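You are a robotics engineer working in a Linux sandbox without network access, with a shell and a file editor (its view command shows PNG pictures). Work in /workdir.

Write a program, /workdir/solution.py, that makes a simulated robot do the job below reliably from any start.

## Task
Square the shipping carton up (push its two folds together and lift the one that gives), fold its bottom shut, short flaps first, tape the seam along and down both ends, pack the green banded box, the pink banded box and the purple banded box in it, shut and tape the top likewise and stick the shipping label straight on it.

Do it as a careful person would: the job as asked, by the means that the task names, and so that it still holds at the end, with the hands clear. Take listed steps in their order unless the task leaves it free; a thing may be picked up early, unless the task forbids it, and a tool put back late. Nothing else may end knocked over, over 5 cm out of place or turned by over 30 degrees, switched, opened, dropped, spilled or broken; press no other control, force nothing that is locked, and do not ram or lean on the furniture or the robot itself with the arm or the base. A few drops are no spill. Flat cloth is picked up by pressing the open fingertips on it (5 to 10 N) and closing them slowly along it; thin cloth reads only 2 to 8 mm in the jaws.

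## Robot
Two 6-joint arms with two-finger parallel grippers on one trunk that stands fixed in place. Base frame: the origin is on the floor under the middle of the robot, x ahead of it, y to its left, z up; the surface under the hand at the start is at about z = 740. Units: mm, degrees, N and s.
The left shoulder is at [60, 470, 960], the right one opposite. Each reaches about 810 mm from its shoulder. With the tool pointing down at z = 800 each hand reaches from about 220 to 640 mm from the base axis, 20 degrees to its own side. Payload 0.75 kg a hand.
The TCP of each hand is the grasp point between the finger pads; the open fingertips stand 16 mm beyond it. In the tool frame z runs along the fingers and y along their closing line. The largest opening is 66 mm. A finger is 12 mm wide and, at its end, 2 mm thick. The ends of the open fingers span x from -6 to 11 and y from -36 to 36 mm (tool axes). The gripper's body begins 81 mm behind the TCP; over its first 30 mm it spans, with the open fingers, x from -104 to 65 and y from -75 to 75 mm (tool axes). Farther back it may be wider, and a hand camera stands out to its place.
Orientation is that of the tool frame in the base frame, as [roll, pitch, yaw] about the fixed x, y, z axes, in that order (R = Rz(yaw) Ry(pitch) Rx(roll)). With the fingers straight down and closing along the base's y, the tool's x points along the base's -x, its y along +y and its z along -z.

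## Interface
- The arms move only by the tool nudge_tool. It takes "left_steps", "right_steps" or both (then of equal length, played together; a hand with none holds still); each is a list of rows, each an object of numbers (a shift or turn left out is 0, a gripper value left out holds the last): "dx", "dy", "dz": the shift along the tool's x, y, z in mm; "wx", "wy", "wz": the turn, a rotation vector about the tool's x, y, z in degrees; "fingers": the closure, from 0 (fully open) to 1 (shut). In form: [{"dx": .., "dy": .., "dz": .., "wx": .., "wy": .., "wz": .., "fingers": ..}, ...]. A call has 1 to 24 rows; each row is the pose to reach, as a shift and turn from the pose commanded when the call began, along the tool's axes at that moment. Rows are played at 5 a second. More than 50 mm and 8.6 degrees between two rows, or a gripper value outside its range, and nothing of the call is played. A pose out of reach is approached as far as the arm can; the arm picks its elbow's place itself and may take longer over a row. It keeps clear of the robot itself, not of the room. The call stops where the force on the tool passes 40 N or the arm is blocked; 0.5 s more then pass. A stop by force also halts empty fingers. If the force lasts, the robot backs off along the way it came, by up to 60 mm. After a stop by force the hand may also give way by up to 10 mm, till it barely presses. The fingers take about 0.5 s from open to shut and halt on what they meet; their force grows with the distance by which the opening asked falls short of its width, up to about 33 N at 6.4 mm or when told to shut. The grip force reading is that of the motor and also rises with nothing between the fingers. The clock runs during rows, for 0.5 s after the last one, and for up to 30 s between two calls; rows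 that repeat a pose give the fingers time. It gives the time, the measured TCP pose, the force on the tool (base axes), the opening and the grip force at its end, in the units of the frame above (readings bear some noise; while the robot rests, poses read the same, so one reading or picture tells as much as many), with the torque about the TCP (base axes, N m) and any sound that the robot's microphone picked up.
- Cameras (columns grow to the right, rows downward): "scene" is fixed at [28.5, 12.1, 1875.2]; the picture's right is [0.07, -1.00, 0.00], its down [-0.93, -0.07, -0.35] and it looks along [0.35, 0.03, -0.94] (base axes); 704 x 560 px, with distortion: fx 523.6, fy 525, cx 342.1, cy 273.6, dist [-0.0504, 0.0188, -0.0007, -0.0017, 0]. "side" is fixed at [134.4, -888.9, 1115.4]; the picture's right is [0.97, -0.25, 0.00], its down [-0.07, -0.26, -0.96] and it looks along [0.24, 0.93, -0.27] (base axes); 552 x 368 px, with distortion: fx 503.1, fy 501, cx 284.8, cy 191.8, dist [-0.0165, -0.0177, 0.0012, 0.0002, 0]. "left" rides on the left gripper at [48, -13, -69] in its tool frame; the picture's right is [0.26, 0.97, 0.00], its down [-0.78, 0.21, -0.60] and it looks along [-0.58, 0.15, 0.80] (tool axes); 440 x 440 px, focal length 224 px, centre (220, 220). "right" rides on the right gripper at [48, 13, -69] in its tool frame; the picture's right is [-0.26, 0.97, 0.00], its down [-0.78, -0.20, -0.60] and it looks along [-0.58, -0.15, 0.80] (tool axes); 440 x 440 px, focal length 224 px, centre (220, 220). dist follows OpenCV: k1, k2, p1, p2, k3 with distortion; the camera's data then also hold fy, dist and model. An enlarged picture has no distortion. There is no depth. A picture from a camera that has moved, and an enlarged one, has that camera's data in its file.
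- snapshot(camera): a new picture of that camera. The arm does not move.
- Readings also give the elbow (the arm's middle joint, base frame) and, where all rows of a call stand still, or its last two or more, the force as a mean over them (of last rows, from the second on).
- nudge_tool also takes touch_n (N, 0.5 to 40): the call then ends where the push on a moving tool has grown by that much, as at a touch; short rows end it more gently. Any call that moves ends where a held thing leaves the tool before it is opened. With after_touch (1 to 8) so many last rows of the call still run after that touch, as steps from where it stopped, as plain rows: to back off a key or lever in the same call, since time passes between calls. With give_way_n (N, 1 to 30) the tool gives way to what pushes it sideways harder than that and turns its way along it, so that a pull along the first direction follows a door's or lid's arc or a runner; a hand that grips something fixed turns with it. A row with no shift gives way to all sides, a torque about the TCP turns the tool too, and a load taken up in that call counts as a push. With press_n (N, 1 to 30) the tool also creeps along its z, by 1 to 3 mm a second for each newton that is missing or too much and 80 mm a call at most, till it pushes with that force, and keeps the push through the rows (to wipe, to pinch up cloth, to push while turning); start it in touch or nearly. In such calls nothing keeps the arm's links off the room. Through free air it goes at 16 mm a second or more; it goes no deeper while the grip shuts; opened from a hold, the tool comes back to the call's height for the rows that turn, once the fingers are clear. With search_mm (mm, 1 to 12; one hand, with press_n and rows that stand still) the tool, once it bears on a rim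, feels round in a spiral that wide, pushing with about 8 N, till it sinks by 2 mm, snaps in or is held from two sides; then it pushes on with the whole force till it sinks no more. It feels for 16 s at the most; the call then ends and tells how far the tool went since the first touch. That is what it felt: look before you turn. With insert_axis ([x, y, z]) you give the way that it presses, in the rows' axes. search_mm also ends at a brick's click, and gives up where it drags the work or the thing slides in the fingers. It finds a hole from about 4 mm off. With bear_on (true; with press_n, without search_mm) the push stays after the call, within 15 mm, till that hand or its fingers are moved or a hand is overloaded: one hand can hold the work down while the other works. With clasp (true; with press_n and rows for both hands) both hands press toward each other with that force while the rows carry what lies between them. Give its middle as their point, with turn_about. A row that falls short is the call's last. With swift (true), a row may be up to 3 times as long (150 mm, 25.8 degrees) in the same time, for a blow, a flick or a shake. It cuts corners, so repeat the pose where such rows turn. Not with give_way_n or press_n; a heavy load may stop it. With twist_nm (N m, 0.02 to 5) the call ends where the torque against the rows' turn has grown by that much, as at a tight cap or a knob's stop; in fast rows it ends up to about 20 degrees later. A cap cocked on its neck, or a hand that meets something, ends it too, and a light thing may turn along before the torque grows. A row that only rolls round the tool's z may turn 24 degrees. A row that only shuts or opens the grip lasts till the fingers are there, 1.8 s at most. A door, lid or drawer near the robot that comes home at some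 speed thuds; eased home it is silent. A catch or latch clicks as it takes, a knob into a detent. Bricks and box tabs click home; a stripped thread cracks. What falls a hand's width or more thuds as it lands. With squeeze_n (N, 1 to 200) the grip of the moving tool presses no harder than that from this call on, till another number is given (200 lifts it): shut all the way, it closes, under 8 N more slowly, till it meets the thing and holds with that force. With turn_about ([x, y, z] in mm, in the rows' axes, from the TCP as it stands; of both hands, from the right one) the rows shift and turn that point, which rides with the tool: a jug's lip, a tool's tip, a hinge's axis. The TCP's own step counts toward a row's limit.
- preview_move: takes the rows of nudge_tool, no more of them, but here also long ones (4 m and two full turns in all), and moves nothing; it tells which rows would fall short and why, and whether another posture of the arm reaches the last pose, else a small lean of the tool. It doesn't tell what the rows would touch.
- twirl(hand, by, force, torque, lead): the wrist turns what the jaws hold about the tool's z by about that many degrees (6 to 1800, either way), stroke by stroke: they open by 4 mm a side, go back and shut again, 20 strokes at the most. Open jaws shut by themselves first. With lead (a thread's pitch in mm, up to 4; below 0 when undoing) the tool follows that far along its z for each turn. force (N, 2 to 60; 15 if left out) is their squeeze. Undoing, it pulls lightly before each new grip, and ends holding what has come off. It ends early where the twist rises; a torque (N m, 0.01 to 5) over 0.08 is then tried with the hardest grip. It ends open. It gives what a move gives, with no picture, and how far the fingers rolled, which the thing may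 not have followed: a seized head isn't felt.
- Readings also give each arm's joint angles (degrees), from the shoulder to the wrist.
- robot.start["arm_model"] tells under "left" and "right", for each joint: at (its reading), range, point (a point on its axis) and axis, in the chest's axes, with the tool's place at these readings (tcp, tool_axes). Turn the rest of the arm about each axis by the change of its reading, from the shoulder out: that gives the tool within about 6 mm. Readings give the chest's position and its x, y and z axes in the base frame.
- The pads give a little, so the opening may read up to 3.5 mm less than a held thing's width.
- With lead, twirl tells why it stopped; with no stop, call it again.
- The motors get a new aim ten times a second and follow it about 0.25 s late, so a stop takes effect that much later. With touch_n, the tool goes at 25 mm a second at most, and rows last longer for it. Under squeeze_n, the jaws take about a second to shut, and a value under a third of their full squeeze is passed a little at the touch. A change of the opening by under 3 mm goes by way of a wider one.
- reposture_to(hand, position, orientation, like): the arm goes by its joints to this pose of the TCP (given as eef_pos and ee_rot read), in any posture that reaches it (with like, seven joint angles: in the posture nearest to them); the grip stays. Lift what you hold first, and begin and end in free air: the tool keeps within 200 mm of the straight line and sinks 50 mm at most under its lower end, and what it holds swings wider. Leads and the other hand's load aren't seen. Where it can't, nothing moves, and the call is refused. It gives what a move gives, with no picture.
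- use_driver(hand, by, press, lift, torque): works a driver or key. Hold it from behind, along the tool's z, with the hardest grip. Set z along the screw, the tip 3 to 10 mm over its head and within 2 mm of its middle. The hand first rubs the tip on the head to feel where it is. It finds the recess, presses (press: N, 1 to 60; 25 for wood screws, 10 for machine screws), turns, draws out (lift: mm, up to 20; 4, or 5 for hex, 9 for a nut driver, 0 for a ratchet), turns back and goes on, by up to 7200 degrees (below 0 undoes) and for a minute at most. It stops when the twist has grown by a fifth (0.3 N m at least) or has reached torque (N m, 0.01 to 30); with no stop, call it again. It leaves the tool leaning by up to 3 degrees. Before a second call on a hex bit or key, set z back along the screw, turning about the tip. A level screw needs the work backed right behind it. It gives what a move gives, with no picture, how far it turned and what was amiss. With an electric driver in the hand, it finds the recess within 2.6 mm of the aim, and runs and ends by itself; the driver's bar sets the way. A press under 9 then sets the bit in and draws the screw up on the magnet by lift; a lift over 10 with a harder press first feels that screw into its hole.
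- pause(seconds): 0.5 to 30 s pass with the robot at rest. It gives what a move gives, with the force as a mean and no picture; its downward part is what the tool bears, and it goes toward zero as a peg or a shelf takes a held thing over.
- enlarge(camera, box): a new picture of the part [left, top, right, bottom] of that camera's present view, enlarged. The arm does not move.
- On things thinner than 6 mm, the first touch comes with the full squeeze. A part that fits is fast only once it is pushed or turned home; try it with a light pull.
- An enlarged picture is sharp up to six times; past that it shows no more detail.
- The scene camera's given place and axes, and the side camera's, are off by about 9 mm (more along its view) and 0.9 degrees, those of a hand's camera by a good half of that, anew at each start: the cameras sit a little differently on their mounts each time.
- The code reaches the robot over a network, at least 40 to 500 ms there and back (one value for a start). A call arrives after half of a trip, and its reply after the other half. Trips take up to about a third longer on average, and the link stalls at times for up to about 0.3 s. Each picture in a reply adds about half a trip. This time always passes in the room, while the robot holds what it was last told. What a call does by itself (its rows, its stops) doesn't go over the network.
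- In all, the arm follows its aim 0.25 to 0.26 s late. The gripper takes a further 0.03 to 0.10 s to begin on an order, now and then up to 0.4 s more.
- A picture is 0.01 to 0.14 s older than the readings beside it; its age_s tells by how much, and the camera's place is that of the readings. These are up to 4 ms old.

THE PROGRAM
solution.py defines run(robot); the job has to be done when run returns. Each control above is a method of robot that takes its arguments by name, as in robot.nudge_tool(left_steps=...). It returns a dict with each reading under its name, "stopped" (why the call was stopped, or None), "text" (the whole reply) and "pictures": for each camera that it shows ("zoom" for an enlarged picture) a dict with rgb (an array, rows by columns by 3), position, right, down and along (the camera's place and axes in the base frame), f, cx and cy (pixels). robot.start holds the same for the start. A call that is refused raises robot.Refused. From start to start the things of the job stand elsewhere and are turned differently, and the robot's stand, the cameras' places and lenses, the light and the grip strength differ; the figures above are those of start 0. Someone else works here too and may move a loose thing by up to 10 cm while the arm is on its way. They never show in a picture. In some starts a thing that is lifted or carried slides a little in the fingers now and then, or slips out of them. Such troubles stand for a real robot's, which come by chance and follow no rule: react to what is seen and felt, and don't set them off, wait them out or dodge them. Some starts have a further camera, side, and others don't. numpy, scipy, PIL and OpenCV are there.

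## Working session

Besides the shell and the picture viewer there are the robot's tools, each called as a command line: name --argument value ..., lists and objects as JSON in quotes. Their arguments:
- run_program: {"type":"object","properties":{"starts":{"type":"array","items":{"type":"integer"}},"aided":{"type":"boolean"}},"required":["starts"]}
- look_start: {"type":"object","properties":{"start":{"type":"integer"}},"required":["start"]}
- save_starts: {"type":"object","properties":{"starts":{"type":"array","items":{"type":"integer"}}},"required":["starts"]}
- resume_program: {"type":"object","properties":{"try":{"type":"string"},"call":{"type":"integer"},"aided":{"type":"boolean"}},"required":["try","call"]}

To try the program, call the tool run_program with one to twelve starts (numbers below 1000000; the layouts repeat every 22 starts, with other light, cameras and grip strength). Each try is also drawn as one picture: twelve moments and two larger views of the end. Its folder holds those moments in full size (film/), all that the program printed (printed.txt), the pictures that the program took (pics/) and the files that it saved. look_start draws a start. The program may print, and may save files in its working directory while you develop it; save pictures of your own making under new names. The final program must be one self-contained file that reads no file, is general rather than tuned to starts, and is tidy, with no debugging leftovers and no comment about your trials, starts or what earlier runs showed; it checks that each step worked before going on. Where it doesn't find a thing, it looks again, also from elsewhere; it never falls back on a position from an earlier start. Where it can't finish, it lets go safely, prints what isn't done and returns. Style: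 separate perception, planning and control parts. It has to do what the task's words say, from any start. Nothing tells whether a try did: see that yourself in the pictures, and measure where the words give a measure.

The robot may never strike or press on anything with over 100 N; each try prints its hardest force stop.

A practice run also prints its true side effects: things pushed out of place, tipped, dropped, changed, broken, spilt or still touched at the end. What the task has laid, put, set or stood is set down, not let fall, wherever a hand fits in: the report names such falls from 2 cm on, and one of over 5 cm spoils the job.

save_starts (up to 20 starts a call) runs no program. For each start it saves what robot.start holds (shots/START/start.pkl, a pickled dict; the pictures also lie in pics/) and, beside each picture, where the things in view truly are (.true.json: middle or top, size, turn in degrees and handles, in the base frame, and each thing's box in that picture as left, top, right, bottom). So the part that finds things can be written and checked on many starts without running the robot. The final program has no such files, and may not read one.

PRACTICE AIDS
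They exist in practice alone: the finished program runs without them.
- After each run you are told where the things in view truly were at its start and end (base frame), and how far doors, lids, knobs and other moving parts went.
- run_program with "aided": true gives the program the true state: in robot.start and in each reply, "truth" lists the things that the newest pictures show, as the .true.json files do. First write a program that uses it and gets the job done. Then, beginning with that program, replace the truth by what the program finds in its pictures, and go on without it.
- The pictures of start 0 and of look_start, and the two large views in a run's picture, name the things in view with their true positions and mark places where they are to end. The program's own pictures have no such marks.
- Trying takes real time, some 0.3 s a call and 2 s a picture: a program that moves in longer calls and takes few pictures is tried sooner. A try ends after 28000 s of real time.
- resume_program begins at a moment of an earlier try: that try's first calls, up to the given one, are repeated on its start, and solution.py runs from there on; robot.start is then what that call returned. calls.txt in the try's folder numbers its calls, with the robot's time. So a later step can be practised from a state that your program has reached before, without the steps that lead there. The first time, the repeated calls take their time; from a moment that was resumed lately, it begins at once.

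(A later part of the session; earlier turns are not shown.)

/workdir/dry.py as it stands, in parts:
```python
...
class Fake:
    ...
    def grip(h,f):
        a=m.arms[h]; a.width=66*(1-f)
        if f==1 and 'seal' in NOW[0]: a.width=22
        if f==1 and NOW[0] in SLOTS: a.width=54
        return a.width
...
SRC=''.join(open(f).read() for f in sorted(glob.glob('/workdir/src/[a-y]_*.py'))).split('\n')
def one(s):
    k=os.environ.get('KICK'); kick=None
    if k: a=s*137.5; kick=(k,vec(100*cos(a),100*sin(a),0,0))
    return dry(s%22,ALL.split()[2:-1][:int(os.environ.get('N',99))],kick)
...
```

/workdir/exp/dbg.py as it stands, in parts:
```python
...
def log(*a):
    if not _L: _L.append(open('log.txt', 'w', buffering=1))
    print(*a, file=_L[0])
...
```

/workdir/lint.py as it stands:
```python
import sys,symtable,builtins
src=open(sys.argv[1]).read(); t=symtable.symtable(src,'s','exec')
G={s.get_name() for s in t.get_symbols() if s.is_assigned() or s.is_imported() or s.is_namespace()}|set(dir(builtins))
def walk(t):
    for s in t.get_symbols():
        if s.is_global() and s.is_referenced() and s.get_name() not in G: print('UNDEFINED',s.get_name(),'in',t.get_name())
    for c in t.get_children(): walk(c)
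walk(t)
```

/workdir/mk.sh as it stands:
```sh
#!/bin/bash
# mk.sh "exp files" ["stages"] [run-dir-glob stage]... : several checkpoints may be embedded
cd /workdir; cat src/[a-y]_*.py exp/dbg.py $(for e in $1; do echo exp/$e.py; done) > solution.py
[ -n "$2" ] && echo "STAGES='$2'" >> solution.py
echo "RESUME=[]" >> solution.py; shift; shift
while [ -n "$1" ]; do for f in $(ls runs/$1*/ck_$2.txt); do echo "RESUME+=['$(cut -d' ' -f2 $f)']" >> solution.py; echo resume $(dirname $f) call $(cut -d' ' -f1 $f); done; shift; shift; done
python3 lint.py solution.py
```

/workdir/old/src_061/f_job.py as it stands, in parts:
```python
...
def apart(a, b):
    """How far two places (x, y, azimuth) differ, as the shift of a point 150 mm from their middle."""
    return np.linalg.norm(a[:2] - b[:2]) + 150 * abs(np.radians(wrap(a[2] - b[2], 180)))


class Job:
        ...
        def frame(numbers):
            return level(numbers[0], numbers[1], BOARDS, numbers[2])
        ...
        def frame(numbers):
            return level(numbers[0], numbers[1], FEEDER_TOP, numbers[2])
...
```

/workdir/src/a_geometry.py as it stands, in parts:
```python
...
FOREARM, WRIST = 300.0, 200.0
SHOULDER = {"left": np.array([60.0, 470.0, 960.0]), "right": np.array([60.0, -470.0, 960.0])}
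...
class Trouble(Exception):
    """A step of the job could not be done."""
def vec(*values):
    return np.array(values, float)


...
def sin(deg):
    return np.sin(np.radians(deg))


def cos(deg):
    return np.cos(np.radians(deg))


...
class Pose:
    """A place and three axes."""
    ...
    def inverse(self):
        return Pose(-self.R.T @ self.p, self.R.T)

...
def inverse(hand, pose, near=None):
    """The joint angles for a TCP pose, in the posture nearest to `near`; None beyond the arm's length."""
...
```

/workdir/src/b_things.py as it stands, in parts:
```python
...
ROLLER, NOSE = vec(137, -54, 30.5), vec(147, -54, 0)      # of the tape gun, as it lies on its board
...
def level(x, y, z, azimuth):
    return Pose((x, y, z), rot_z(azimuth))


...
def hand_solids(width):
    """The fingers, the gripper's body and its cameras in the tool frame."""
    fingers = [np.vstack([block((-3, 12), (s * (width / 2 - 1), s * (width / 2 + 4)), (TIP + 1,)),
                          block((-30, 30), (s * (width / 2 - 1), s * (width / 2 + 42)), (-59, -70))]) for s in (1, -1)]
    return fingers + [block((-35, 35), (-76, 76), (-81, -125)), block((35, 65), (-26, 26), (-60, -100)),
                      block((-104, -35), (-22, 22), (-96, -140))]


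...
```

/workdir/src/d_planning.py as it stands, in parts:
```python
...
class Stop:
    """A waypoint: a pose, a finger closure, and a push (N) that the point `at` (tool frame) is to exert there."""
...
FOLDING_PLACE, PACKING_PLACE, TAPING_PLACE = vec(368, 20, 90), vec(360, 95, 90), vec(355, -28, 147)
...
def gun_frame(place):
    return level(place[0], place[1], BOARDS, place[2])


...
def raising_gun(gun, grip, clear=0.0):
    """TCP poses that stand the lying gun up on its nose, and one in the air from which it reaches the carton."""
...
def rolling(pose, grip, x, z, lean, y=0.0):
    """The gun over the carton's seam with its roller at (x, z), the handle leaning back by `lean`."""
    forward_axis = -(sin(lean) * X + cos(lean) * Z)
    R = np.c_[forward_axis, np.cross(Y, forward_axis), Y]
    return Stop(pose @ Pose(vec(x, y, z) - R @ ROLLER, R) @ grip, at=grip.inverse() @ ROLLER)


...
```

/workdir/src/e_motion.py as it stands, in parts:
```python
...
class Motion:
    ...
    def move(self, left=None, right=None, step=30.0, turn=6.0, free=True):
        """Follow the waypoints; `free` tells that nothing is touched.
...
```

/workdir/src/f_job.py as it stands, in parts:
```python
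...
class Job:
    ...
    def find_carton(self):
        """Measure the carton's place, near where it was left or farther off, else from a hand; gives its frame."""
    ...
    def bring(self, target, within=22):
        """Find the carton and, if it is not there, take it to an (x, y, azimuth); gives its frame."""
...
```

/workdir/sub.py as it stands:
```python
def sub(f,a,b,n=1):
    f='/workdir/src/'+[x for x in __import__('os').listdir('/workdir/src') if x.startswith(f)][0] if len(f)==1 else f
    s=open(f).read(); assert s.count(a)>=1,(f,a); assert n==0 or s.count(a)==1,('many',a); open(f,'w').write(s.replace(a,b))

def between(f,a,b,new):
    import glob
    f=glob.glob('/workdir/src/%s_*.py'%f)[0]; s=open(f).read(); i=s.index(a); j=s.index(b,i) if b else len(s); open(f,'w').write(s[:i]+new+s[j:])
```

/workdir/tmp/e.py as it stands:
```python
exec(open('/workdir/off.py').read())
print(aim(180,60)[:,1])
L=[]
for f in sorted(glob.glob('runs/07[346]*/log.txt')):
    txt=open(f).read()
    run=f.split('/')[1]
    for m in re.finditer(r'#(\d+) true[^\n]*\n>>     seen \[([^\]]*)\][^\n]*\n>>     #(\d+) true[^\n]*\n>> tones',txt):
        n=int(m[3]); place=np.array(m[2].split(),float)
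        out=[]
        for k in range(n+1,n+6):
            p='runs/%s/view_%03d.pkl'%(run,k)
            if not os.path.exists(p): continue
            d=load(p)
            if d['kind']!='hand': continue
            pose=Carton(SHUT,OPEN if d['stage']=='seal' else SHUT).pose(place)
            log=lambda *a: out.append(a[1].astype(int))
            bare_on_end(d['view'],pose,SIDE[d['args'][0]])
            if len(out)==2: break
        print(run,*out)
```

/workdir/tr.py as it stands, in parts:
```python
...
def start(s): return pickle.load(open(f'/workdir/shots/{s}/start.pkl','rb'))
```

```bash
cd /workdir && cat > tmp/ed2.py <<'E'
from sub import sub, between
sub('d','''def eased(hand, pose):
''','''def stretch(hand, pose):
    """How far the wrist is from the shoulder at a TCP pose."""
    return np.linalg.norm(pose @ (Z * -WRIST) - SHOULDER[hand])


def eased(hand, pose):
''')
sub('d','''        if np.linalg.norm(leant @ (Z * -WRIST) - SHOULDER[hand]) < 575:''','''        if stretch(hand, leant) < 575:''')
sub('d','''        reach = np.linalg.norm(pose @ (Z * -WRIST) - SHOULDER["left"])
        return max(reach - 585, 0) + max((pose @ np.vstack(hand_solids(66)))[:, 1].max() - 618, 0)
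''','''        return max(stretch("left", pose) - 585, 0) + max((pose @ np.vstack(hand_solids(66)))[:, 1].max() - 618, 0)
''')
sub('d','''def rolling(pose, grip, x, z, lean, y=0.0):
    """The gun over the carton's seam with its roller at (x, z), the handle leaning back by `lean`."""
    forward_axis = -(sin(lean) * X + cos(lean) * Z)
    R = np.c_[forward_axis, np.cross(Y, forward_axis), Y]
    return Stop(pose @ Pose(vec(x, y, z) - R @ ROLLER, R) @ grip, at=grip.inverse() @ ROLLER)
''','''def rolling(pose, grip, x, z, lean, y=0.0, reach=560.0):
    """The gun over the carton's seam with its roller at (x, z), the handle leaning back by `lean`.

    The handle swings a little aside where the arm would otherwise stretch beyond `reach`.
    """
    forward_axis = -(sin(lean) * X + cos(lean) * Z)
    R = np.c_[forward_axis, np.cross(Y, forward_axis), Y]
    gun = Pose(-R @ ROLLER, R)
    poses = [pose @ level(x, y, z, swing) @ gun @ grip for swing in sorted(np.linspace(-8, 8, 65), key=abs)]
    return Stop(min(poses, key=lambda tool: max(stretch("right", tool), reach)), at=grip.inverse() @ ROLLER)
''')
sub('f','''        pose, roller, self.face = face.pose, self.right.aim, None
''','''        pose, roller = face.pose, self.right.aim
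''')
sub('f','''np.interp(x, (-160, 160), (-20, 30))), step=10)''','''np.interp(x, (-160, 160), (-20, 30)), reach=530), step=10)''')
sub('f','''        motion.move(right=rolling(pose, self.gun_grip, -195, 120, -10, 40), step=15, turn=5)
''','''        motion.move(right=rolling(pose, self.gun_grip, -195, 120, -10, 40), step=15, turn=5)
        self.face = None
''')
sub('f','''            return
        pivot, air = raising_gun(gun_frame(self.gun_home), self.gun_grip, 4)
''','''            return
        if self.face is not None:
            raise Trouble("the tape gun is still at the carton")
        pivot, air = raising_gun(gun_frame(self.gun_home), self.gun_grip, 4)
''')
sub('f','''    def bring(self, target, within=22):
        """Find the carton and, if it is not there, take it to an (x, y, azimuth); gives its frame."""
''','''    def bring(self, target, within=22, leeway=6):
        """Find the carton and, if it is not there, take it to an (x, y, azimuth); each new try allows it more leeway."""
''')
sub('f','''
        def off():
            return max(apart(self.place, target), floppy * 4 * abs(self.place[3] - 90))
        for _ in range(3):
            pose = self.find_carton()
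            if off() < within:
                return pose
            move(target)
        pose = self.find_carton()
        if off() > within + 6:
            raise Trouble("the carton cannot be brought into place")
        return pose
''','''
        def there(tolerance):
            self.find_carton()
            return max(apart(self.place, target), floppy * 4 * abs(self.place[3] - 90)) < tolerance
        for tried in range(3):
            if there(within + leeway * tried / 3):
                return
            move(target)
        if not there(within + leeway):
            raise Trouble("the carton cannot be brought into place")
''')
sub('f','self.bring(TAPING_PLACE, 13)','self.bring(TAPING_PLACE, 13, 21)')
sub('f','if apart(self.place, TAPING_PLACE) > 22:','if apart(self.place, TAPING_PLACE) > 38:')
E
PYTHONPATH=. python3 tmp/ed2.py; grep -n "bring(" src/f_job.py
sed -i 's/^def one(s):/if os.environ.get("TP"): TAPING_PLACE=vec(*map(float,os.environ["TP"].split()))\ndef one(s):/' dry.py
for tp in "355 -28 147" "361 -24 139" "358 -30 155"; do echo "== $tp"; TP="$tp" python3 dry.py 3 7 | grep '^seal\|TROUBLE\|^label' | cut -c1-170; done
```

```text
195:    def bring(self, target, within=22, leeway=6):
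285:            self.bring(TURNING_PLACE)
295:            self.bring(self.squaring_spot, 13)
363:            self.bring(FOLDING_PLACE, 26)
365:            self.bring(FOLDING_PLACE, 30)
403:            self.bring(PACKING_PLACE, 30)
441:            self.bring(TAPING_PLACE, 13, 21)
625:            self.bring(PACKING_PLACE, 26)
722:                self.bring(TAPING_PLACE, 35)
== 355 -28 147
seal r carton n2 1@3 1@7 | tape: motion.move(right=lid.roller(-104, 12), step=4, turn=4)
seal2 gun-plate n2 7@3 7@7 | leave_seam: self.roll(off, rolling(pose, self.gun_grip, x, 120, np.inter
seal2 l q5 n2 13@3 13@7 | carry: motion.together([carrying(pose.toward(end, t), force, lift=l
seal2 r carton n2 1@3 1@7 | tape: motion.move(right=lid.roller(-104, 12), step=4, turn=4)
label r plate n2 4@3 4@7 | take_label: motion.move(right=before)
== 361 -24 139
seal r carton n2 1@3 1@7 | tape: motion.move(right=lid.roller(-104, 12), step=4, turn=4)
seal2 r carton n2 1@3 1@7 | tape: motion.move(right=lid.roller(-104, 12), step=4, turn=4)
label r plate n2 4@3 4@7 | take_label: motion.move(right=before)
== 358 -30 155
seal r carton n2 1@3 1@7 | tape: motion.move(right=lid.roller(-104, 12), step=4, turn=4)
seal2 gun-plate n2 1@3 1@7 | leave_seam: self.roll(off, rolling(pose, self.gun_grip, x, 120, np.inter
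seal2 l q5 n2 12@3 12@7 | carry: motion.together([carrying(pose.toward(end, t), force, lift=l
seal2 r carton n2 1@3 1@7 | tape: motion.move(right=lid.roller(-104, 12), step=4, turn=4)
seal2 r margin n2 4@3 4@7 | tape: motion.move(right=[gun_at(-165, 40, -30), first.roller(13, 1
label r plate n2 4@3 4@7 | take_label: motion.move(right=before)
```

```bash
cd /workdir; cat > exp/b1.py <<'E'
_run=run
def run(robot):
    global TAPING_PLACE
    TAPING_PLACE=(vec(358,-24,141),vec(356,-30,153))[int(round(robot.start['left_eef_pos'][0]*10))%2]
    log('>> NOTE taping place',TAPING_PLACE)
    _run(robot)
E
./mk.sh b1 "calibrate stock square stand bottom seal flip green pink purple top seal2 label"
```

```text
(no output)
```

run_program --starts '[124,125,126,127,128,129,130,131]' --aided true

```text
start 124: the program ran to its end; ended at 1039 s after 539 calls; force stops 1, the hardest at 48 N; side effects: none; picture: runs/081_start124/film.png
truly, at the start (base frame, mm): shipping carton middle [378.0, 113.0, 742.0], turned -90.0 degrees; green banded box middle [517.0, 448.0, 800.0], turned 81.0 degrees; shipping carton inside top [319.0, 113.0, 826.0], turned -90.0 degrees; pink banded box middle [418.0, 461.0, 800.0], turned 83.0 degrees; purple banded box middle [319.0, 473.0, 800.0], turned 85.0 degrees; shipping label middle [413.0, -417.0, 821.0], turned -90.0 degrees; shipping carton back bottom flap middle [271.0, -52.0, 751.0], turned to 0.0 degrees (shut 90.0, open 0.0); shipping carton front bottom flap middle [271.0, 113.0, 742.0], turned to 0.0 degrees (shut 90.0, open 0.0); shipping carton back wall middle [378.0, -52.0, 751.0], turned to 178.0 degrees (shut 90.0, open 0.0); shipping carton left bottom flap middle [275.0, 151.0, 749.0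], turned to 0.0 degrees (shut 90.0, open 0.0); shipping carton right wall middle [378.0, -90.0, 745.0], turned to 2.0 degrees (shut 90.0, open 0.0); shipping carton left wall middle [378.0, 150.0, 749.0], turned to 2.0 degrees (shut 90.0, open 0.0); shipping carton back top flap middle [485.0, -52.0, 751.0], turned to 0.0 degrees (shut 90.0, open 0.0); shipping carton front top flap middle [485.0, 113.0, 742.0], turned to 0.0 degrees (shut 90.0, open 0.0); shipping carton left top flap middle [481.0, 150.0, 749.0], turned to 0.0 degrees (shut 90.0, open 0.0); red tape gun middle [411.0, -275.0, 775.0], turned 5.0 degrees
truly, at the end (base frame, mm): shipping carton middle [387.0, 45.0, 806.0], turned -28.0 degrees; green banded box middle [423.0, -67.0, 801.0], turned 63.0 degrees; shipping carton inside top [347.0, -29.0, 748.0], turned -28.0 degrees; pink banded box middle [274.0, 12.0, 801.0], turned 64.0 degrees; purple banded box middle [347.0, -31.0, 797.0], turned 62.0 degrees; shipping label middle [329.0, -66.0, 873.0], turned 62.0 degrees; shipping carton back top flap middle [333.0, -70.0, 871.0], turned to 89.9 degrees (shut 90.0, open 0.0); label feeder middle [439.0, -417.0, 783.0], turned -90.0 degrees; red tape gun middle [416.0, -266.0, 775.0], turned 6.0 degrees; shipping carton right top flap middle [420.0, -70.0, 867.0], turned to 89.8 degrees (shut 90.0, open 0.0); shipping carton back wall middle [313.0, -107.0, 806.0], turned to 92.3 degrees (shut 90.0, open 0.0); tape gun board middle [428.0, -347.0, 743.0], turned -90.0 degrees; shipping carton left top flap middle [281.0, 8.0, 867.0], turned to 89.8 degrees (shut 90.0, open 0.0); shipping carton front top flap middle [367.0, 8.0, 871.0], turned to 90.1 degrees (shut 90.0, open 0.0); goods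 board middle [418.0, 461.0, 743.0], turned 83.0 degrees; shipping carton right wall middle [458.0, -89.0, 806.0], turned to 87.7 degrees (shut 90.0, open 0.0)
truly, parts that move: shipping carton back bottom flap turns from 90 (shut) to 0 (open) degrees: 0 at the start, 0 to 90.3 on the way, 90 at the end; shipping carton front bottom flap turns from 90 (shut) to 0 (open) degrees: 0 at the start, 0 to 90.3 on the way, 90 at the end; shipping carton back wall turns from 90 (shut) to 0 (open) degrees: 178 at the start, 45 to 178 on the way, 92.3 at the end; shipping carton left bottom flap turns from 90 (shut) to 0 (open) degrees: 0 at the start, 0 to 149.7 on the way, 89.7 at the end; shipping carton right wall turns from 90 (shut) to 0 (open) degrees: 2 at the start, 2 to 135 on the way, 87.7 at the end; shipping carton left wall turns from 90 (shut) to 0 (open) degrees: 2 at the start, 2 to 135 on the way, 87.7 at the end; shipping carton back top flap turns from 90 (shut) to 0 (open) degrees: 0 at the start, -1.5 to 90.3 on the way, 89.9 at the end; shipping carton front top flap turns from 90 (shut) to 0 (open) degrees: 0 at the start, -1.3 to 90.3 on the way, 90.1 at the end

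start 125: the program ran to its end; ended at 1039 s after 546 calls; force stops 3, the hardest at 40 N; side effects: none; picture: runs/081_start125/film.png
truly, at the start (base frame, mm): shipping carton middle [378.0, 113.0, 742.0], turned -90.0 degrees; green banded box middle [487.0, 317.0, 800.0], turned -14.0 degrees; shipping carton inside top [319.0, 113.0, 826.0], turned -90.0 degrees; pink banded box middle [507.0, 415.0, 800.0], turned -12.0 degrees; purple banded box middle [527.0, 513.0, 800.0], turned -10.0 degrees; shipping label middle [413.0, -417.0, 821.0], turned -90.0 degrees; shipping carton back bottom flap middle [271.0, -52.0, 751.0], turned to 0.0 degrees (shut 90.0, open 0.0); shipping carton front bottom flap middle [271.0, 113.0, 742.0], turned to 0.0 degrees (shut 90.0, open 0.0); shipping carton back wall middle [378.0, -52.0, 751.0], turned to 178.0 degrees (shut 90.0, open 0.0); shipping carton left bottom flap middle [275.0, 151.0, 749.0], turned to 0.0 degrees (shut 90.0, open 0.0); shipping carton right wall middle [378.0, -90.0, 745.0], turned to 2.0 degrees (shut 90.0, open 0.0); shipping carton left wall middle [378.0, 150.0, 749.0], turned to 2.0 degrees (shut 90.0, open 0.0); shipping carton back top flap middle [485.0, -52.0, 751.0], turned to 0.0 degrees (shut 90.0, open 0.0); shipping carton front top flap middle [485.0, 113.0, 742.0], turned to 0.0 degrees (shut 90.0, open 0.0); goods board middle [507.0, 415.0, 743.0], turned -12.0 degrees; shipping carton left top flap middle [481.0, 150.0, 749.0], turned to 0.0 degrees (shut 90.0, open 0.0)
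truly, at the end (base frame, mm): shipping carton middle [411.0, 41.0, 806.0], turned -43.0 degrees; green banded box middle [417.0, -78.0, 801.0], turned 47.0 degrees; shipping carton inside top [354.0, -21.0, 748.0], turned -43.0 degrees; pink banded box middle [291.0, 39.0, 801.0], turned 49.0 degrees; purple banded box middle [353.0, -19.0, 797.0], turned 47.0 degrees; shipping label middle [329.0, -52.0, 873.0], turned 47.0 degrees; shipping carton back top flap middle [330.0, -57.0, 871.0], turned to 89.9 degrees (shut 90.0, open 0.0); label feeder middle [439.0, -417.0, 783.0], turned -90.0 degrees; shipping carton right top flap middle [414.0, -79.0, 867.0], turned to 89.8 degrees (shut 90.0, open 0.0); red tape gun middle [420.0, -271.0, 775.0], turned 3.0 degrees; shipping carton left top flap middle [299.0, 32.0, 867.0], turned to 89.8 degrees (shut 90.0, open 0.0); tape gun board middle [428.0, -347.0, 743.0], turned -90.0 degrees; shipping carton back wall middle [302.0, -87.0, 806.0], turned to 92.3 degrees (shut 90.0, open 0.0); shipping carton front top flap middle [383.0, 10.0, 871.0], turned to 90.1 degrees (shut 90.0, open 0.0); shipping carton right wall middle [446.0, -106.0, 806.0], turned to 87.7 degrees (shut 90.0, open 0.0); shipping carton left wall middle [267.0, 59.0, 806.0], turned to 87.7 degrees (shut 90.0, open 0.0)
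truly, parts that move: shipping carton back bottom flap turns from 90 (shut) to 0 (open) degrees: 0 at the start, 0 to 90.4 on the way, 90 at the end; shipping carton front bottom flap turns from 90 (shut) to 0 (open) degrees: 0 at the start, 0 to 90.4 on the way, 90 at the end; shipping carton back wall turns from 90 (shut) to 0 (open) degrees: 178 at the start, 45 to 178 on the way, 92.3 at the end; shipping carton left bottom flap turns from 90 (shut) to 0 (open) degrees: 0 at the start, 0 to 150.5 on the way, 89.7 at the end; shipping carton right wall turns from 90 (shut) to 0 (open) degrees: 2 at the start, 2 to 135 on the way, 87.7 at the end; shipping carton left wall turns from 90 (shut) to 0 (open) degrees: 2 at the start, 2 to 135 on the way, 87.7 at the end; shipping carton back top flap turns from 90 (shut) to 0 (open) degrees: 0 at the start, -1.5 to 90.3 on the way, 89.9 at the end; shipping carton front top flap turns from 90 (shut) to 0 (open) degrees: 0 at the start, -0.3 to 90.3 on the way, 90.1 at the end

start 126: the program ran to its end; ended at 587 s after 276 calls; force stops 13, the hardest at 40 N; side effects: none; picture: runs/081_start126/film.png
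truly, at the start (base frame, mm): shipping carton middle [441.0, 123.0, 742.0], turned -87.0 degrees; green banded box middle [622.0, 494.0, 800.0], turned 109.0 degrees; shipping carton inside top [383.0, 120.0, 826.0], turned -87.0 degrees; pink banded box middle [529.0, 458.0, 800.0], turned 111.0 degrees; purple banded box middle [436.0, 422.0, 800.0], turned 113.0 degrees; shipping label middle [454.0, -413.0, 821.0], turned -92.0 degrees; shipping carton back bottom flap middle [345.0, -48.0, 751.0], turned to 0.0 degrees (shut 90.0, open 0.0); shipping carton front bottom flap middle [335.0, 117.0, 742.0], turned to 0.0 degrees (shut 90.0, open 0.0); shipping carton right bottom flap middle [351.0, -85.0, 745.0], turned to -0.0 degrees (shut 90.0, open 0.0); shipping carton left bottom flap middle [337.0, 155.0, 749.0], turned to 0.0 degrees (shut 90.0, open 0.0); shipping carton back wall middle [451.0, -42.0, 751.0], turned to 178.0 degrees (shut 90.0, open 0.0); shipping carton right wall middle [453.0, -79.0, 745.0], turned to 2.0 degrees (shut 90.0, open 0.0); shipping carton left wall middle [439.0, 160.0, 749.0], turned to 2.0 degrees (shut 90.0, open 0.0); shipping carton back top flap middle [557.0, -36.0, 751.0], turned to 0.0 degrees (shut 90.0, open 0.0); shipping carton front top flap middle [548.0, 129.0, 742.0], turned to 0.0 degrees (shut 90.0, open 0.0); shipping carton left top flap middle [542.0, 166.0, 749.0], turned to 0.0 degrees (shut 90.0, open 0.0)
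truly, at the end (base frame, mm): shipping carton middle [689.0, -227.0, 894.0], turned 26.0 degrees; green banded box middle [622.0, 494.0, 800.0], turned 109.0 degrees; shipping carton inside top [651.0, -149.0, 950.0], turned 26.0 degrees; pink banded box middle [529.0, 458.0, 800.0], turned 111.0 degrees; purple banded box middle [436.0, 422.0, 800.0], turned 113.0 degrees; shipping label middle [454.0, -413.0, 821.0], turned -92.0 degrees; shipping carton left wall middle [542.0, -204.0, 891.0], turned to 90.3 degrees (shut 90.0, open 0.0); shipping carton left bottom flap middle [578.0, -183.0, 950.0], turned to 92.3 degrees (shut 90.0, open 0.0); label feeder middle [480.0, -413.0, 783.0], turned -92.0 degrees; red tape gun middle [465.0, -265.0, 775.0], turned 3.0 degrees; tape gun board middle [471.0, -343.0, 743.0], turned -92.0 degrees; shipping carton left top flap middle [545.0, -206.0, 788.0], turned to 2.9 degrees (shut 90.0, open 0.0); shipping carton front bottom flap middle [669.0, -187.0, 957.0], turned to 90.3 degrees (shut 90.0, open 0.0); shipping carton back bottom flap middle [632.0, -111.0, 954.0], turned to 90.3 degrees (shut 90.0, open 0.0); goods board middle [529.0, 458.0, 743.0], turned 111.0 degrees; shipping carton back wall middle [615.0, -75.0, 888.0], turned to 89.7 degrees (shut 90.0, open 0.0)
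truly, parts that move: shipping carton back bottom flap turns from 90 (shut) to 0 (open) degrees: 0 at the start, 0 to 90.5 on the way, 90.3 at the end; shipping carton front bottom flap turns from 90 (shut) to 0 (open) degrees: 0 at the start, 0 to 90.4 on the way, 90.3 at the end; shipping carton right bottom flap turns from 90 (shut) to 0 (open) degrees: -0 at the start, -0 to 151.3 on the way, 91.5 at the end; shipping carton left bottom flap turns from 90 (shut) to 0 (open) degrees: 0 at the start, 0 to 152.5 on the way, 92.3 at the end; shipping carton back wall turns from 90 (shut) to 0 (open) degrees: 178 at the start, 45 to 178 on the way, 89.7 at the end; shipping carton right wall turns from 90 (shut) to 0 (open) degrees: 2 at the start, 2 to 135 on the way, 90.3 at the end; shipping carton left wall turns from 90 (shut) to 0 (open) degrees: 2 at the start, 2 to 135 on the way, 90.3 at the end; shipping carton back top flap turns from 90 (shut) to 0 (open) degrees: 0 at the start, 0 to 2.2 on the way, 0.9 at the end
Setback: the robot stopped in row 5 (right hand): the force on the tool passed its limit at 40 N (the readings are from after the stop); the commanded pose is now the measured one
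While letting go: the right arm cannot reach [ 76. 200. 990.]
While letting go: the tape gun is still at the carton
While letting go: the robot stopped in row 4 (right hand): the force on the tool passed its limit at 40 N (the readings are from after the stop); the commanded pose is now the measured one
While letting go: the robot stopped in row 4 (right hand): the force on the tool passed its limit at 40 N (the readings are from after the stop); the commanded pose is now the measured one
Setback: the carton is not to be seen as it should be
Setback: the carton is not to be seen as it should be
Setback: the carton is not to be seen as it should be
Setback: the carton is not to be seen as it should be
TROUBLE in seal the carton is not to be seen as it should be

start 127: the program ran to its end; ended at 1414 s after 692 calls; force stops 8, the hardest at 40 N; side effects: none; picture: runs/081_start127/film.png
truly, at the start (base frame, mm): shipping carton middle [361.0, 95.0, 742.0], turned -85.0 degrees; green banded box middle [473.0, 508.0, 800.0], turned -172.0 degrees; shipping carton inside top [302.0, 90.0, 826.0], turned -85.0 degrees; pink banded box middle [491.0, 410.0, 800.0], turned -170.0 degrees; purple banded box middle [509.0, 311.0, 800.0], turned -168.0 degrees; shipping label middle [413.0, -406.0, 821.0], turned -86.0 degrees; shipping carton back wall middle [375.0, -69.0, 751.0], turned to 178.0 degrees (shut 90.0, open 0.0); shipping carton back bottom flap middle [269.0, -79.0, 751.0], turned to 0.0 degrees (shut 90.0, open 0.0); shipping carton right wall middle [378.0, -107.0, 745.0], turned to 2.0 degrees (shut 90.0, open 0.0); shipping carton back top flap middle [481.0, -60.0, 751.0], turned to 0.0 degrees (shut 90.0, open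 0.0); shipping carton left wall middle [357.0, 132.0, 749.0], turned to 2.0 degrees (shut 90.0, open 0.0); shipping carton front bottom flap middle [254.0, 86.0, 742.0], turned to 0.0 degrees (shut 90.0, open 0.0); shipping carton left bottom flap middle [255.0, 123.0, 749.0], turned to 0.0 degrees (shut 90.0, open 0.0); shipping carton front top flap middle [467.0, 104.0, 742.0], turned to 0.0 degrees (shut 90.0, open 0.0); shipping carton left top flap middle [460.0, 141.0, 749.0], turned to 0.0 degrees (shut 90.0, open 0.0); red tape gun middle [401.0, -264.0, 775.0], turned 9.0 degrees
truly, at the end (base frame, mm): shipping carton middle [387.0, 46.0, 806.0], turned -26.0 degrees; green banded box middle [423.0, -66.0, 801.0], turned -115.0 degrees; pink banded box middle [276.0, 4.0, 801.0], turned -116.0 degrees; purple banded box middle [347.0, -31.0, 797.0], turned -115.0 degrees; shipping label middle [331.0, -66.0, 873.0], turned 64.0 degrees; shipping carton back top flap middle [331.0, -68.0, 871.0], turned to 90.0 degrees (shut 90.0, open 0.0); label feeder middle [440.0, -404.0, 783.0], turned -86.0 degrees; red tape gun middle [420.0, -258.0, 775.0], turned 10.0 degrees; shipping carton back wall middle [313.0, -106.0, 806.0], turned to 89.6 degrees (shut 90.0, open 0.0); shipping carton right top flap middle [423.0, -64.0, 867.0], turned to 89.8 degrees (shut 90.0, open 0.0); tape gun board middle [423.0, -335.0, 743.0], turned -86.0 degrees; shipping carton front top flap middle [369.0, 8.0, 871.0], turned to 90.1 degrees (shut 90.0, open 0.0); shipping carton left top flap middle [278.0, 4.0, 867.0], turned to 89.8 degrees (shut 90.0, open 0.0); goods board middle [491.0, 410.0, 743.0], turned -170.0 degrees; shipping carton right wall middle [460.0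, -82.0, 806.0], turned to 90.4 degrees (shut 90.0, open 0.0); shipping carton left wall middle [240.0, 23.0, 806.0], turned to 90.4 degrees (shut 90.0, open 0.0)
truly, parts that move: shipping carton back wall turns from 90 (shut) to 0 (open) degrees: 178 at the start, 45 to 178 on the way, 89.6 at the end; shipping carton back bottom flap turns from 90 (shut) to 0 (open) degrees: 0 at the start, -1.5 to 90.5 on the way, 90 at the end; shipping carton right wall turns from 90 (shut) to 0 (open) degrees: 2 at the start, 2 to 135 on the way, 90.4 at the end; shipping carton back top flap turns from 90 (shut) to 0 (open) degrees: 0 at the start, -1.5 to 90.3 on the way, 90 at the end; shipping carton left wall turns from 90 (shut) to 0 (open) degrees: 2 at the start, 2 to 135 on the way, 90.4 at the end; shipping carton front bottom flap turns from 90 (shut) to 0 (open) degrees: 0 at the start, -1.5 to 90.5 on the way, 90 at the end; shipping carton left bottom flap turns from 90 (shut) to 0 (open) degrees: 0 at the start, 0 to 153.3 on the way, 89.7 at the end; shipping carton front top flap turns from 90 (shut) to 0 (open) degrees: 0 at the start, -0.8 to 90.3 on the way, 90.1 at the end
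Setback: the tape has a gap
Setback: the right arm cannot reach [ 645. -170.  872.]
While letting go: the right arm cannot reach [ 651. -176.  875.]
While letting go: the tape gun is still at the carton
While letting go: the right arm cannot reach [ 647. -169.  878.]
While letting go: the robot stopped in row 3 (right hand): the force on the tool passed its limit at 40 N (the readings are from after the stop); the commanded pose is now the measured one

start 128: the program ran to its end; ended at 1092 s after 551 calls; force stops 3, the hardest at 40 N; side effects: none; picture: runs/081_start128/film.png
truly, at the start (base frame, mm): shipping carton middle [370.0, 98.0, 742.0], turned -74.0 degrees; green banded box middle [460.0, 396.0, 800.0], turned -100.0 degrees; shipping carton inside top [314.0, 82.0, 826.0], turned -74.0 degrees; pink banded box middle [560.0, 382.0, 800.0], turned -98.0 degrees; purple banded box middle [659.0, 369.0, 800.0], turned -96.0 degrees; shipping label middle [411.0, -421.0, 821.0], turned -90.0 degrees; shipping carton back bottom flap middle [313.0, -90.0, 751.0], turned to -0.0 degrees (shut 90.0, open 0.0); shipping carton right bottom flap middle [327.0, -125.0, 745.0], turned to 0.4 degrees (shut 90.0, open 0.0); shipping carton back wall middle [415.0, -60.0, 751.0], turned to 178.0 degrees (shut 90.0, open 0.0); goods board middle [560.0, 382.0, 743.0], turned -98.0 degrees; shipping carton front bottom flap middle [267.0, 69.0, 742.0], turned to 0.0 degrees (shut 90.0, open 0.0); shipping carton left bottom flap middle [261.0, 106.0, 749.0], turned to 0.0 degrees (shut 90.0, open 0.0); shipping carton right wall middle [425.0, -97.0, 745.0], turned to 2.0 degrees (shut 90.0, open 0.0); shipping carton left wall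 middle [360.0, 134.0, 749.0], turned to 2.0 degrees (shut 90.0, open 0.0); shipping carton back top flap middle [518.0, -31.0, 751.0], turned to 0.0 degrees (shut 90.0, open 0.0); red tape gun middle [409.0, -279.0, 775.0], turned 5.0 degrees
truly, at the end (base frame, mm): shipping carton middle [407.0, 37.0, 806.0], turned -40.0 degrees; green banded box middle [413.0, -70.0, 801.0], turned 51.0 degrees; shipping carton inside top [353.0, -27.0, 748.0], turned -40.0 degrees; pink banded box middle [283.0, 31.0, 801.0], turned 49.0 degrees; purple banded box middle [356.0, -30.0, 797.0], turned 50.0 degrees; shipping label middle [326.0, -58.0, 874.0], turned 51.0 degrees; label feeder middle [438.0, -421.0, 783.0], turned -90.0 degrees; red tape gun middle [420.0, -273.0, 775.0], turned 5.0 degrees; shipping carton back top flap middle [325.0, -59.0, 871.0], turned to 89.8 degrees (shut 90.0, open 0.0); shipping carton right top flap middle [414.0, -78.0, 867.0], turned to 89.8 degrees (shut 90.0, open 0.0); tape gun board middle [427.0, -351.0, 743.0], turned -90.0 degrees; shipping carton back wall middle [298.0, -91.0, 806.0], turned to 89.7 degrees (shut 90.0, open 0.0); shipping carton left top flap middle [291.0, 24.0, 867.0], turned to 89.8 degrees (shut 90.0, open 0.0); shipping carton right wall middle [446.0, -105.0, 806.0], turned to 90.3 degrees (shut 90.0, open 0.0); shipping carton front top flap middle [380.0, 5.0, 871.0], turned to 90.1 degrees (shut 90.0, open 0.0); shipping carton left wall middle [259.0, 52.0, 806.0], turned to 90.3 degrees (shut 90.0, open 0.0)
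truly, parts that move: shipping carton back bottom flap turns from 90 (shut) to 0 (open) degrees: -0 at the start, -1.5 to 90.6 on the way, 90 at the end; shipping carton right bottom flap turns from 90 (shut) to 0 (open) degrees: 0.4 at the start, 0.4 to 153.5 on the way, 89.7 at the end; shipping carton back wall turns from 90 (shut) to 0 (open) degrees: 178 at the start, 45 to 178 on the way, 89.7 at the end; shipping carton front bottom flap turns from 90 (shut) to 0 (open) degrees: 0 at the start, -1.5 to 90.5 on the way, 90 at the end; shipping carton left bottom flap turns from 90 (shut) to 0 (open) degrees: 0 at the start, 0 to 153 on the way, 89.7 at the end; shipping carton right wall turns from 90 (shut) to 0 (open) degrees: 2 at the start, 2 to 135 on the way, 90.3 at the end; shipping carton left wall turns from 90 (shut) to 0 (open) degrees: 2 at the start, 2 to 135 on the way, 90.3 at the end; shipping carton back top flap turns from 90 (shut) to 0 (open) degrees: 0 at the start, -1.5 to 90.3 on the way, 89.8 at the end

start 129: the program ran to its end; ended at 1091 s after 521 calls; force stops 4, the hardest at 40 N; side effects: none; picture: runs/081_start129/film.png
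truly, at the start (base frame, mm): shipping carton middle [378.0, 113.0, 742.0], turned -90.0 degrees; green banded box middle [526.0, 365.0, 800.0], turned -25.0 degrees; shipping carton inside top [319.0, 113.0, 826.0], turned -90.0 degrees; pink banded box middle [566.0, 457.0, 800.0], turned -23.0 degrees; purple banded box middle [606.0, 549.0, 800.0], turned -21.0 degrees; shipping label middle [413.0, -417.0, 821.0], turned -90.0 degrees; shipping carton back bottom flap middle [271.0, -52.0, 751.0], turned to 0.0 degrees (shut 90.0, open 0.0); shipping carton back wall middle [378.0, -52.0, 751.0], turned to 178.0 degrees (shut 90.0, open 0.0); shipping carton front bottom flap middle [271.0, 113.0, 742.0], turned to 0.0 degrees (shut 90.0, open 0.0); shipping carton left bottom flap middle [275.0, 151.0, 749.0], turned to 0.0 degrees (shut 90.0, open 0.0); shipping carton right wall middle [378.0, -90.0, 745.0], turned to 2.0 degrees (shut 90.0, open 0.0); shipping carton left wall middle [378.0, 150.0, 749.0], turned to 2.0 degrees (shut 90.0, open 0.0); shipping carton back top flap middle [485.0, -52.0, 751.0], turned to 0.0 degrees (shut 90.0, open 0.0); shipping carton front top flap middle [485.0, 113.0, 742.0], turned to 0.0 degrees (shut 90.0, open 0.0); shipping carton left top flap middle [481.0, 150.0, 749.0], turned to 0.0 degrees (shut 90.0, open 0.0); goods board middle [566.0, 457.0, 743.0], turned -23.0 degrees
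truly, at the end (base frame, mm): shipping carton middle [407.0, 41.0, 806.0], turned -42.0 degrees; green banded box middle [413.0, -75.0, 801.0], turned 48.0 degrees; shipping carton inside top [351.0, -22.0, 748.0], turned -42.0 degrees; pink banded box middle [287.0, 37.0, 801.0], turned 50.0 degrees; purple banded box middle [354.0, -26.0, 797.0], turned 47.0 degrees; shipping label middle [327.0, -55.0, 873.0], turned 48.0 degrees; red tape gun middle [409.0, -277.0, 775.0], turned 3.0 degrees; label feeder middle [439.0, -417.0, 783.0], turned -90.0 degrees; shipping carton back top flap middle [327.0, -57.0, 871.0], turned to 89.9 degrees (shut 90.0, open 0.0); shipping carton right top flap middle [412.0, -78.0, 867.0], turned to 89.8 degrees (shut 90.0, open 0.0); tape gun board middle [428.0, -347.0, 743.0], turned -90.0 degrees; shipping carton left top flap middle [295.0, 31.0, 867.0], turned to 89.8 degrees (shut 90.0, open 0.0); shipping carton back wall middle [299.0, -88.0, 806.0], turned to 92.3 degrees (shut 90.0, open 0.0); shipping carton right wall middle [444.0, -105.0, 806.0], turned to 87.7 degrees (shut 90.0, open 0.0); shipping carton front top flap middle [379.0, 10.0, 871.0], turned to 90.0 degrees (shut 90.0, open 0.0); shipping carton left wall middle [263.0, 58.0, 806.0], turned to 87.7 degrees (shut 90.0, open 0.0)
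truly, parts that move: shipping carton back bottom flap turns from 90 (shut) to 0 (open) degrees: 0 at the start, 0 to 90.4 on the way, 90 at the end; shipping carton back wall turns from 90 (shut) to 0 (open) degrees: 178 at the start, 45 to 178 on the way, 92.3 at the end; shipping carton front bottom flap turns from 90 (shut) to 0 (open) degrees: 0 at the start, 0 to 90.4 on the way, 90 at the end; shipping carton left bottom flap turns from 90 (shut) to 0 (open) degrees: 0 at the start, 0 to 156 on the way, 89.7 at the end; shipping carton right wall turns from 90 (shut) to 0 (open) degrees: 2 at the start, 2 to 135 on the way, 87.7 at the end; shipping carton left wall turns from 90 (shut) to 0 (open) degrees: 2 at the start, 2 to 135 on the way, 87.7 at the end; shipping carton back top flap turns from 90 (shut) to 0 (open) degrees: 0 at the start, -1.5 to 90.3 on the way, 89.9 at the end; shipping carton front top flap turns from 90 (shut) to 0 (open) degrees: 0 at the start, -0.6 to 90.3 on the way, 90 at the end

start 130: the program ran to its end; ended at 1081 s after 544 calls; force stops 1, the hardest at 40 N; side effects: none; picture: runs/081_start130/film.png
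truly, at the start (base frame, mm): green banded box middle [566.0, 355.0, 800.0], turned 83.0 degrees; shipping carton inside top [354.0, 92.0, 826.0], turned -80.0 degrees; pink banded box middle [466.0, 363.0, 800.0], turned 85.0 degrees; purple banded box middle [366.0, 371.0, 800.0], turned 87.0 degrees; shipping label middle [433.0, -405.0, 821.0], turned -76.0 degrees; shipping carton back bottom flap middle [336.0, -79.0, 752.0], turned to 0.0 degrees (shut 90.0, open 0.0); shipping carton right bottom flap middle [347.0, -115.0, 745.0], turned to -0.0 degrees (shut 90.0, open 0.0); shipping carton front bottom flap middle [307.0, 83.0, 742.0], turned to 0.0 degrees (shut 90.0, open 0.0); shipping carton back wall middle [441.0, -60.0, 752.0], turned to 178.0 degrees (shut 90.0, open 0.0); shipping carton left bottom flap middle [304.0, 121.0, 749.0], turned to 0.0 degrees (shut 90.0, open 0.0); shipping carton left wall middle [405.0, 139.0, 749.0], turned to 2.0 degrees (shut 90.0, open 0.0); red tape gun middle [397.0, -268.0, 775.0], turned 19.0 degrees; shipping carton back top flap middle [546.0, -41.0, 752.0], turned to 0.0 degrees (shut 90.0, open 0.0); shipping carton right top flap middle [549.0, -79.0, 745.0], turned to 0.1 degrees (shut 90.0, open 0.0); goods board middle [466.0, 363.0, 743.0], turned 85.0 degrees; shipping carton front top flap middle [517.0, 121.0, 742.0], turned to 0.0 degrees (shut 90.0, open 0.0)
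truly, at the end (base frame, mm): shipping carton middle [395.0, 40.0, 806.0], turned -25.0 degrees; green banded box middle [432.0, -69.0, 801.0], turned -114.0 degrees; shipping carton inside top [359.0, -36.0, 748.0], turned -25.0 degrees; pink banded box middle [282.0, -1.0, 801.0], turned -115.0 degrees; purple banded box middle [357.0, -37.0, 797.0], turned -115.0 degrees; shipping label middle [342.0, -73.0, 873.0], turned 65.0 degrees; shipping carton back top flap middle [342.0, -75.0, 871.0], turned to 90.0 degrees (shut 90.0, open 0.0); red tape gun middle [400.0, -257.0, 775.0], turned 10.0 degrees; label feeder middle [461.0, -399.0, 783.0], turned -76.0 degrees; shipping carton back wall middle [324.0, -113.0, 806.0], turned to 90.1 degrees (shut 90.0, open 0.0); shipping carton right top flap middle [432.0, -70.0, 867.0], turned to 89.8 degrees (shut 90.0, open 0.0); tape gun board middle [433.0, -334.0, 743.0], turned -76.0 degrees; goods board middle [466.0, 363.0, 743.0], turned 85.0 degrees; shipping carton front top flap middle [377.0, 2.0, 871.0], turned to 90.1 degrees (shut 90.0, open 0.0); shipping carton left top flap middle [287.0, -3.0, 867.0], turned to 89.8 degrees (shut 90.0, open 0.0); shipping carton right wall middle [470.0, -87.0, 806.0], turned to 89.9 degrees (shut 90.0, open 0.0)
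truly, parts that move: shipping carton back bottom flap turns from 90 (shut) to 0 (open) degrees: 0 at the start, -0.5 to 90.4 on the way, 90 at the end; shipping carton right bottom flap turns from 90 (shut) to 0 (open) degrees: -0 at the start, -0 to 151 on the way, 89.7 at the end; shipping carton front bottom flap turns from 90 (shut) to 0 (open) degrees: 0 at the start, -0.7 to 90.4 on the way, 90 at the end; shipping carton back wall turns from 90 (shut) to 0 (open) degrees: 178 at the start, 45 to 178 on the way, 90.1 at the end; shipping carton left bottom flap turns from 90 (shut) to 0 (open) degrees: 0 at the start, 0 to 151.4 on the way, 89.7 at the end; shipping carton left wall turns from 90 (shut) to 0 (open) degrees: 2 at the start, 2 to 135 on the way, 89.9 at the end; shipping carton back top flap turns from 90 (shut) to 0 (open) degrees: 0 at the start, -1.5 to 90.3 on the way, 90 at the end; shipping carton right top flap turns from 90 (shut) to 0 (open) degrees: 0.1 at the start, -0.1 to 99.1 on the way, 89.8 at the end

start 131: the program ran to its end; ended at 1037 s after 534 calls; force stops 3, the hardest at 40 N; side effects: none; picture: runs/081_start131/film.png
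truly, at the start (base frame, mm): green banded box middle [623.0, 498.0, 800.0], turned 111.0 degrees; shipping carton inside top [364.0, 149.0, 826.0], turned -100.0 degrees; pink banded box middle [531.0, 458.0, 800.0], turned 113.0 degrees; purple banded box middle [439.0, 419.0, 800.0], turned 115.0 degrees; shipping label middle [409.0, -405.0, 821.0], turned -92.0 degrees; shipping carton back bottom flap middle [290.0, -6.0, 751.0], turned to 0.0 degrees (shut 90.0, open 0.0); shipping carton right bottom flap middle [287.0, -44.0, 745.0], turned to -0.0 degrees (shut 90.0, open 0.0); shipping carton back wall middle [395.0, -24.0, 751.0], turned to 178.0 degrees (shut 90.0, open 0.0); shipping carton front bottom flap middle [317.0, 157.0, 742.0], turned to 0.0 degrees (shut 90.0, open 0.0); shipping carton right wall middle [388.0, -61.0, 745.0], turned to 2.0 degrees (shut 90.0, open 0.0); shipping carton left bottom flap middle [327.0, 193.0, 749.0], turned to 0.0 degrees (shut 90.0, open 0.0); shipping carton left wall middle [429.0, 176.0, 749.0], turned to 2.0 degrees (shut 90.0, open 0.0); shipping carton back top flap middle [500.0, -42.0, 751.0], turned to 0.0 degrees (shut 90.0, open 0.0); shipping carton front top flap middle [527.0, 121.0, 742.0], turned to 0.0 degrees (shut 90.0, open 0.0); shipping carton left top flap middle [530.0, 159.0, 749.0], turned to 0.0 degrees (shut 90.0, open 0.0); red tape gun middle [413.0, -263.0, 775.0], turned 3.0 degrees
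truly, at the end (base frame, mm): shipping carton middle [398.0, 38.0, 806.0], turned -40.0 degrees; green banded box middle [411.0, -75.0, 801.0], turned -128.0 degrees; shipping carton inside top [343.0, -26.0, 748.0], turned -40.0 degrees; pink banded box middle [282.0, 27.0, 801.0], turned -129.0 degrees; purple banded box middle [345.0, -30.0, 797.0], turned -130.0 degrees; shipping label middle [320.0, -58.0, 873.0], turned 49.0 degrees; shipping carton back top flap middle [321.0, -63.0, 871.0], turned to 89.9 degrees (shut 90.0, open 0.0); shipping carton right top flap middle [406.0, -81.0, 867.0], turned to 89.8 degrees (shut 90.0, open 0.0); label feeder middle [436.0, -406.0, 783.0], turned -92.0 degrees; red tape gun middle [413.0, -254.0, 775.0], turned 4.0 degrees; shipping carton back wall middle [294.0, -95.0, 806.0], turned to 92.2 degrees (shut 90.0, open 0.0); tape gun board middle [427.0, -336.0, 743.0], turned -92.0 degrees; shipping carton left top flap middle [286.0, 24.0, 867.0], turned to 89.8 degrees (shut 90.0, open 0.0); shipping carton right wall middle [439.0, -107.0, 806.0], turned to 87.8 degrees (shut 90.0, open 0.0); shipping carton front top flap middle [371.0, 6.0, 871.0], turned to 90.1 degrees (shut 90.0, open 0.0); shipping carton left wall middle [253.0, 50.0, 806.0], turned to 87.8 degrees (shut 90.0, open 0.0)
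truly, parts that move: shipping carton back bottom flap turns from 90 (shut) to 0 (open) degrees: 0 at the start, -1.5 to 90.4 on the way, 90 at the end; shipping carton right bottom flap turns from 90 (shut) to 0 (open) degrees: -0 at the start, -0 to 153 on the way, 89.7 at the end; shipping carton back wall turns from 90 (shut) to 0 (open) degrees: 178 at the start, 45 to 178 on the way, 92.2 at the end; shipping carton front bottom flap turns from 90 (shut) to 0 (open) degrees: 0 at the start, -1.5 to 90.5 on the way, 90 at the end; shipping carton right wall turns from 90 (shut) to 0 (open) degrees: 2 at the start, 2 to 135 on the way, 87.8 at the end; shipping carton left bottom flap turns from 90 (shut) to 0 (open) degrees: 0 at the start, 0 to 154.1 on the way, 89.7 at the end; shipping carton left wall turns from 90 (shut) to 0 (open) degrees: 2 at the start, 2 to 135 on the way, 87.8 at the end; shipping carton back top flap turns from 90 (shut) to 0 (open) degrees: 0 at the start, -1.5 to 90.3 on the way, 89.9 at the end
```

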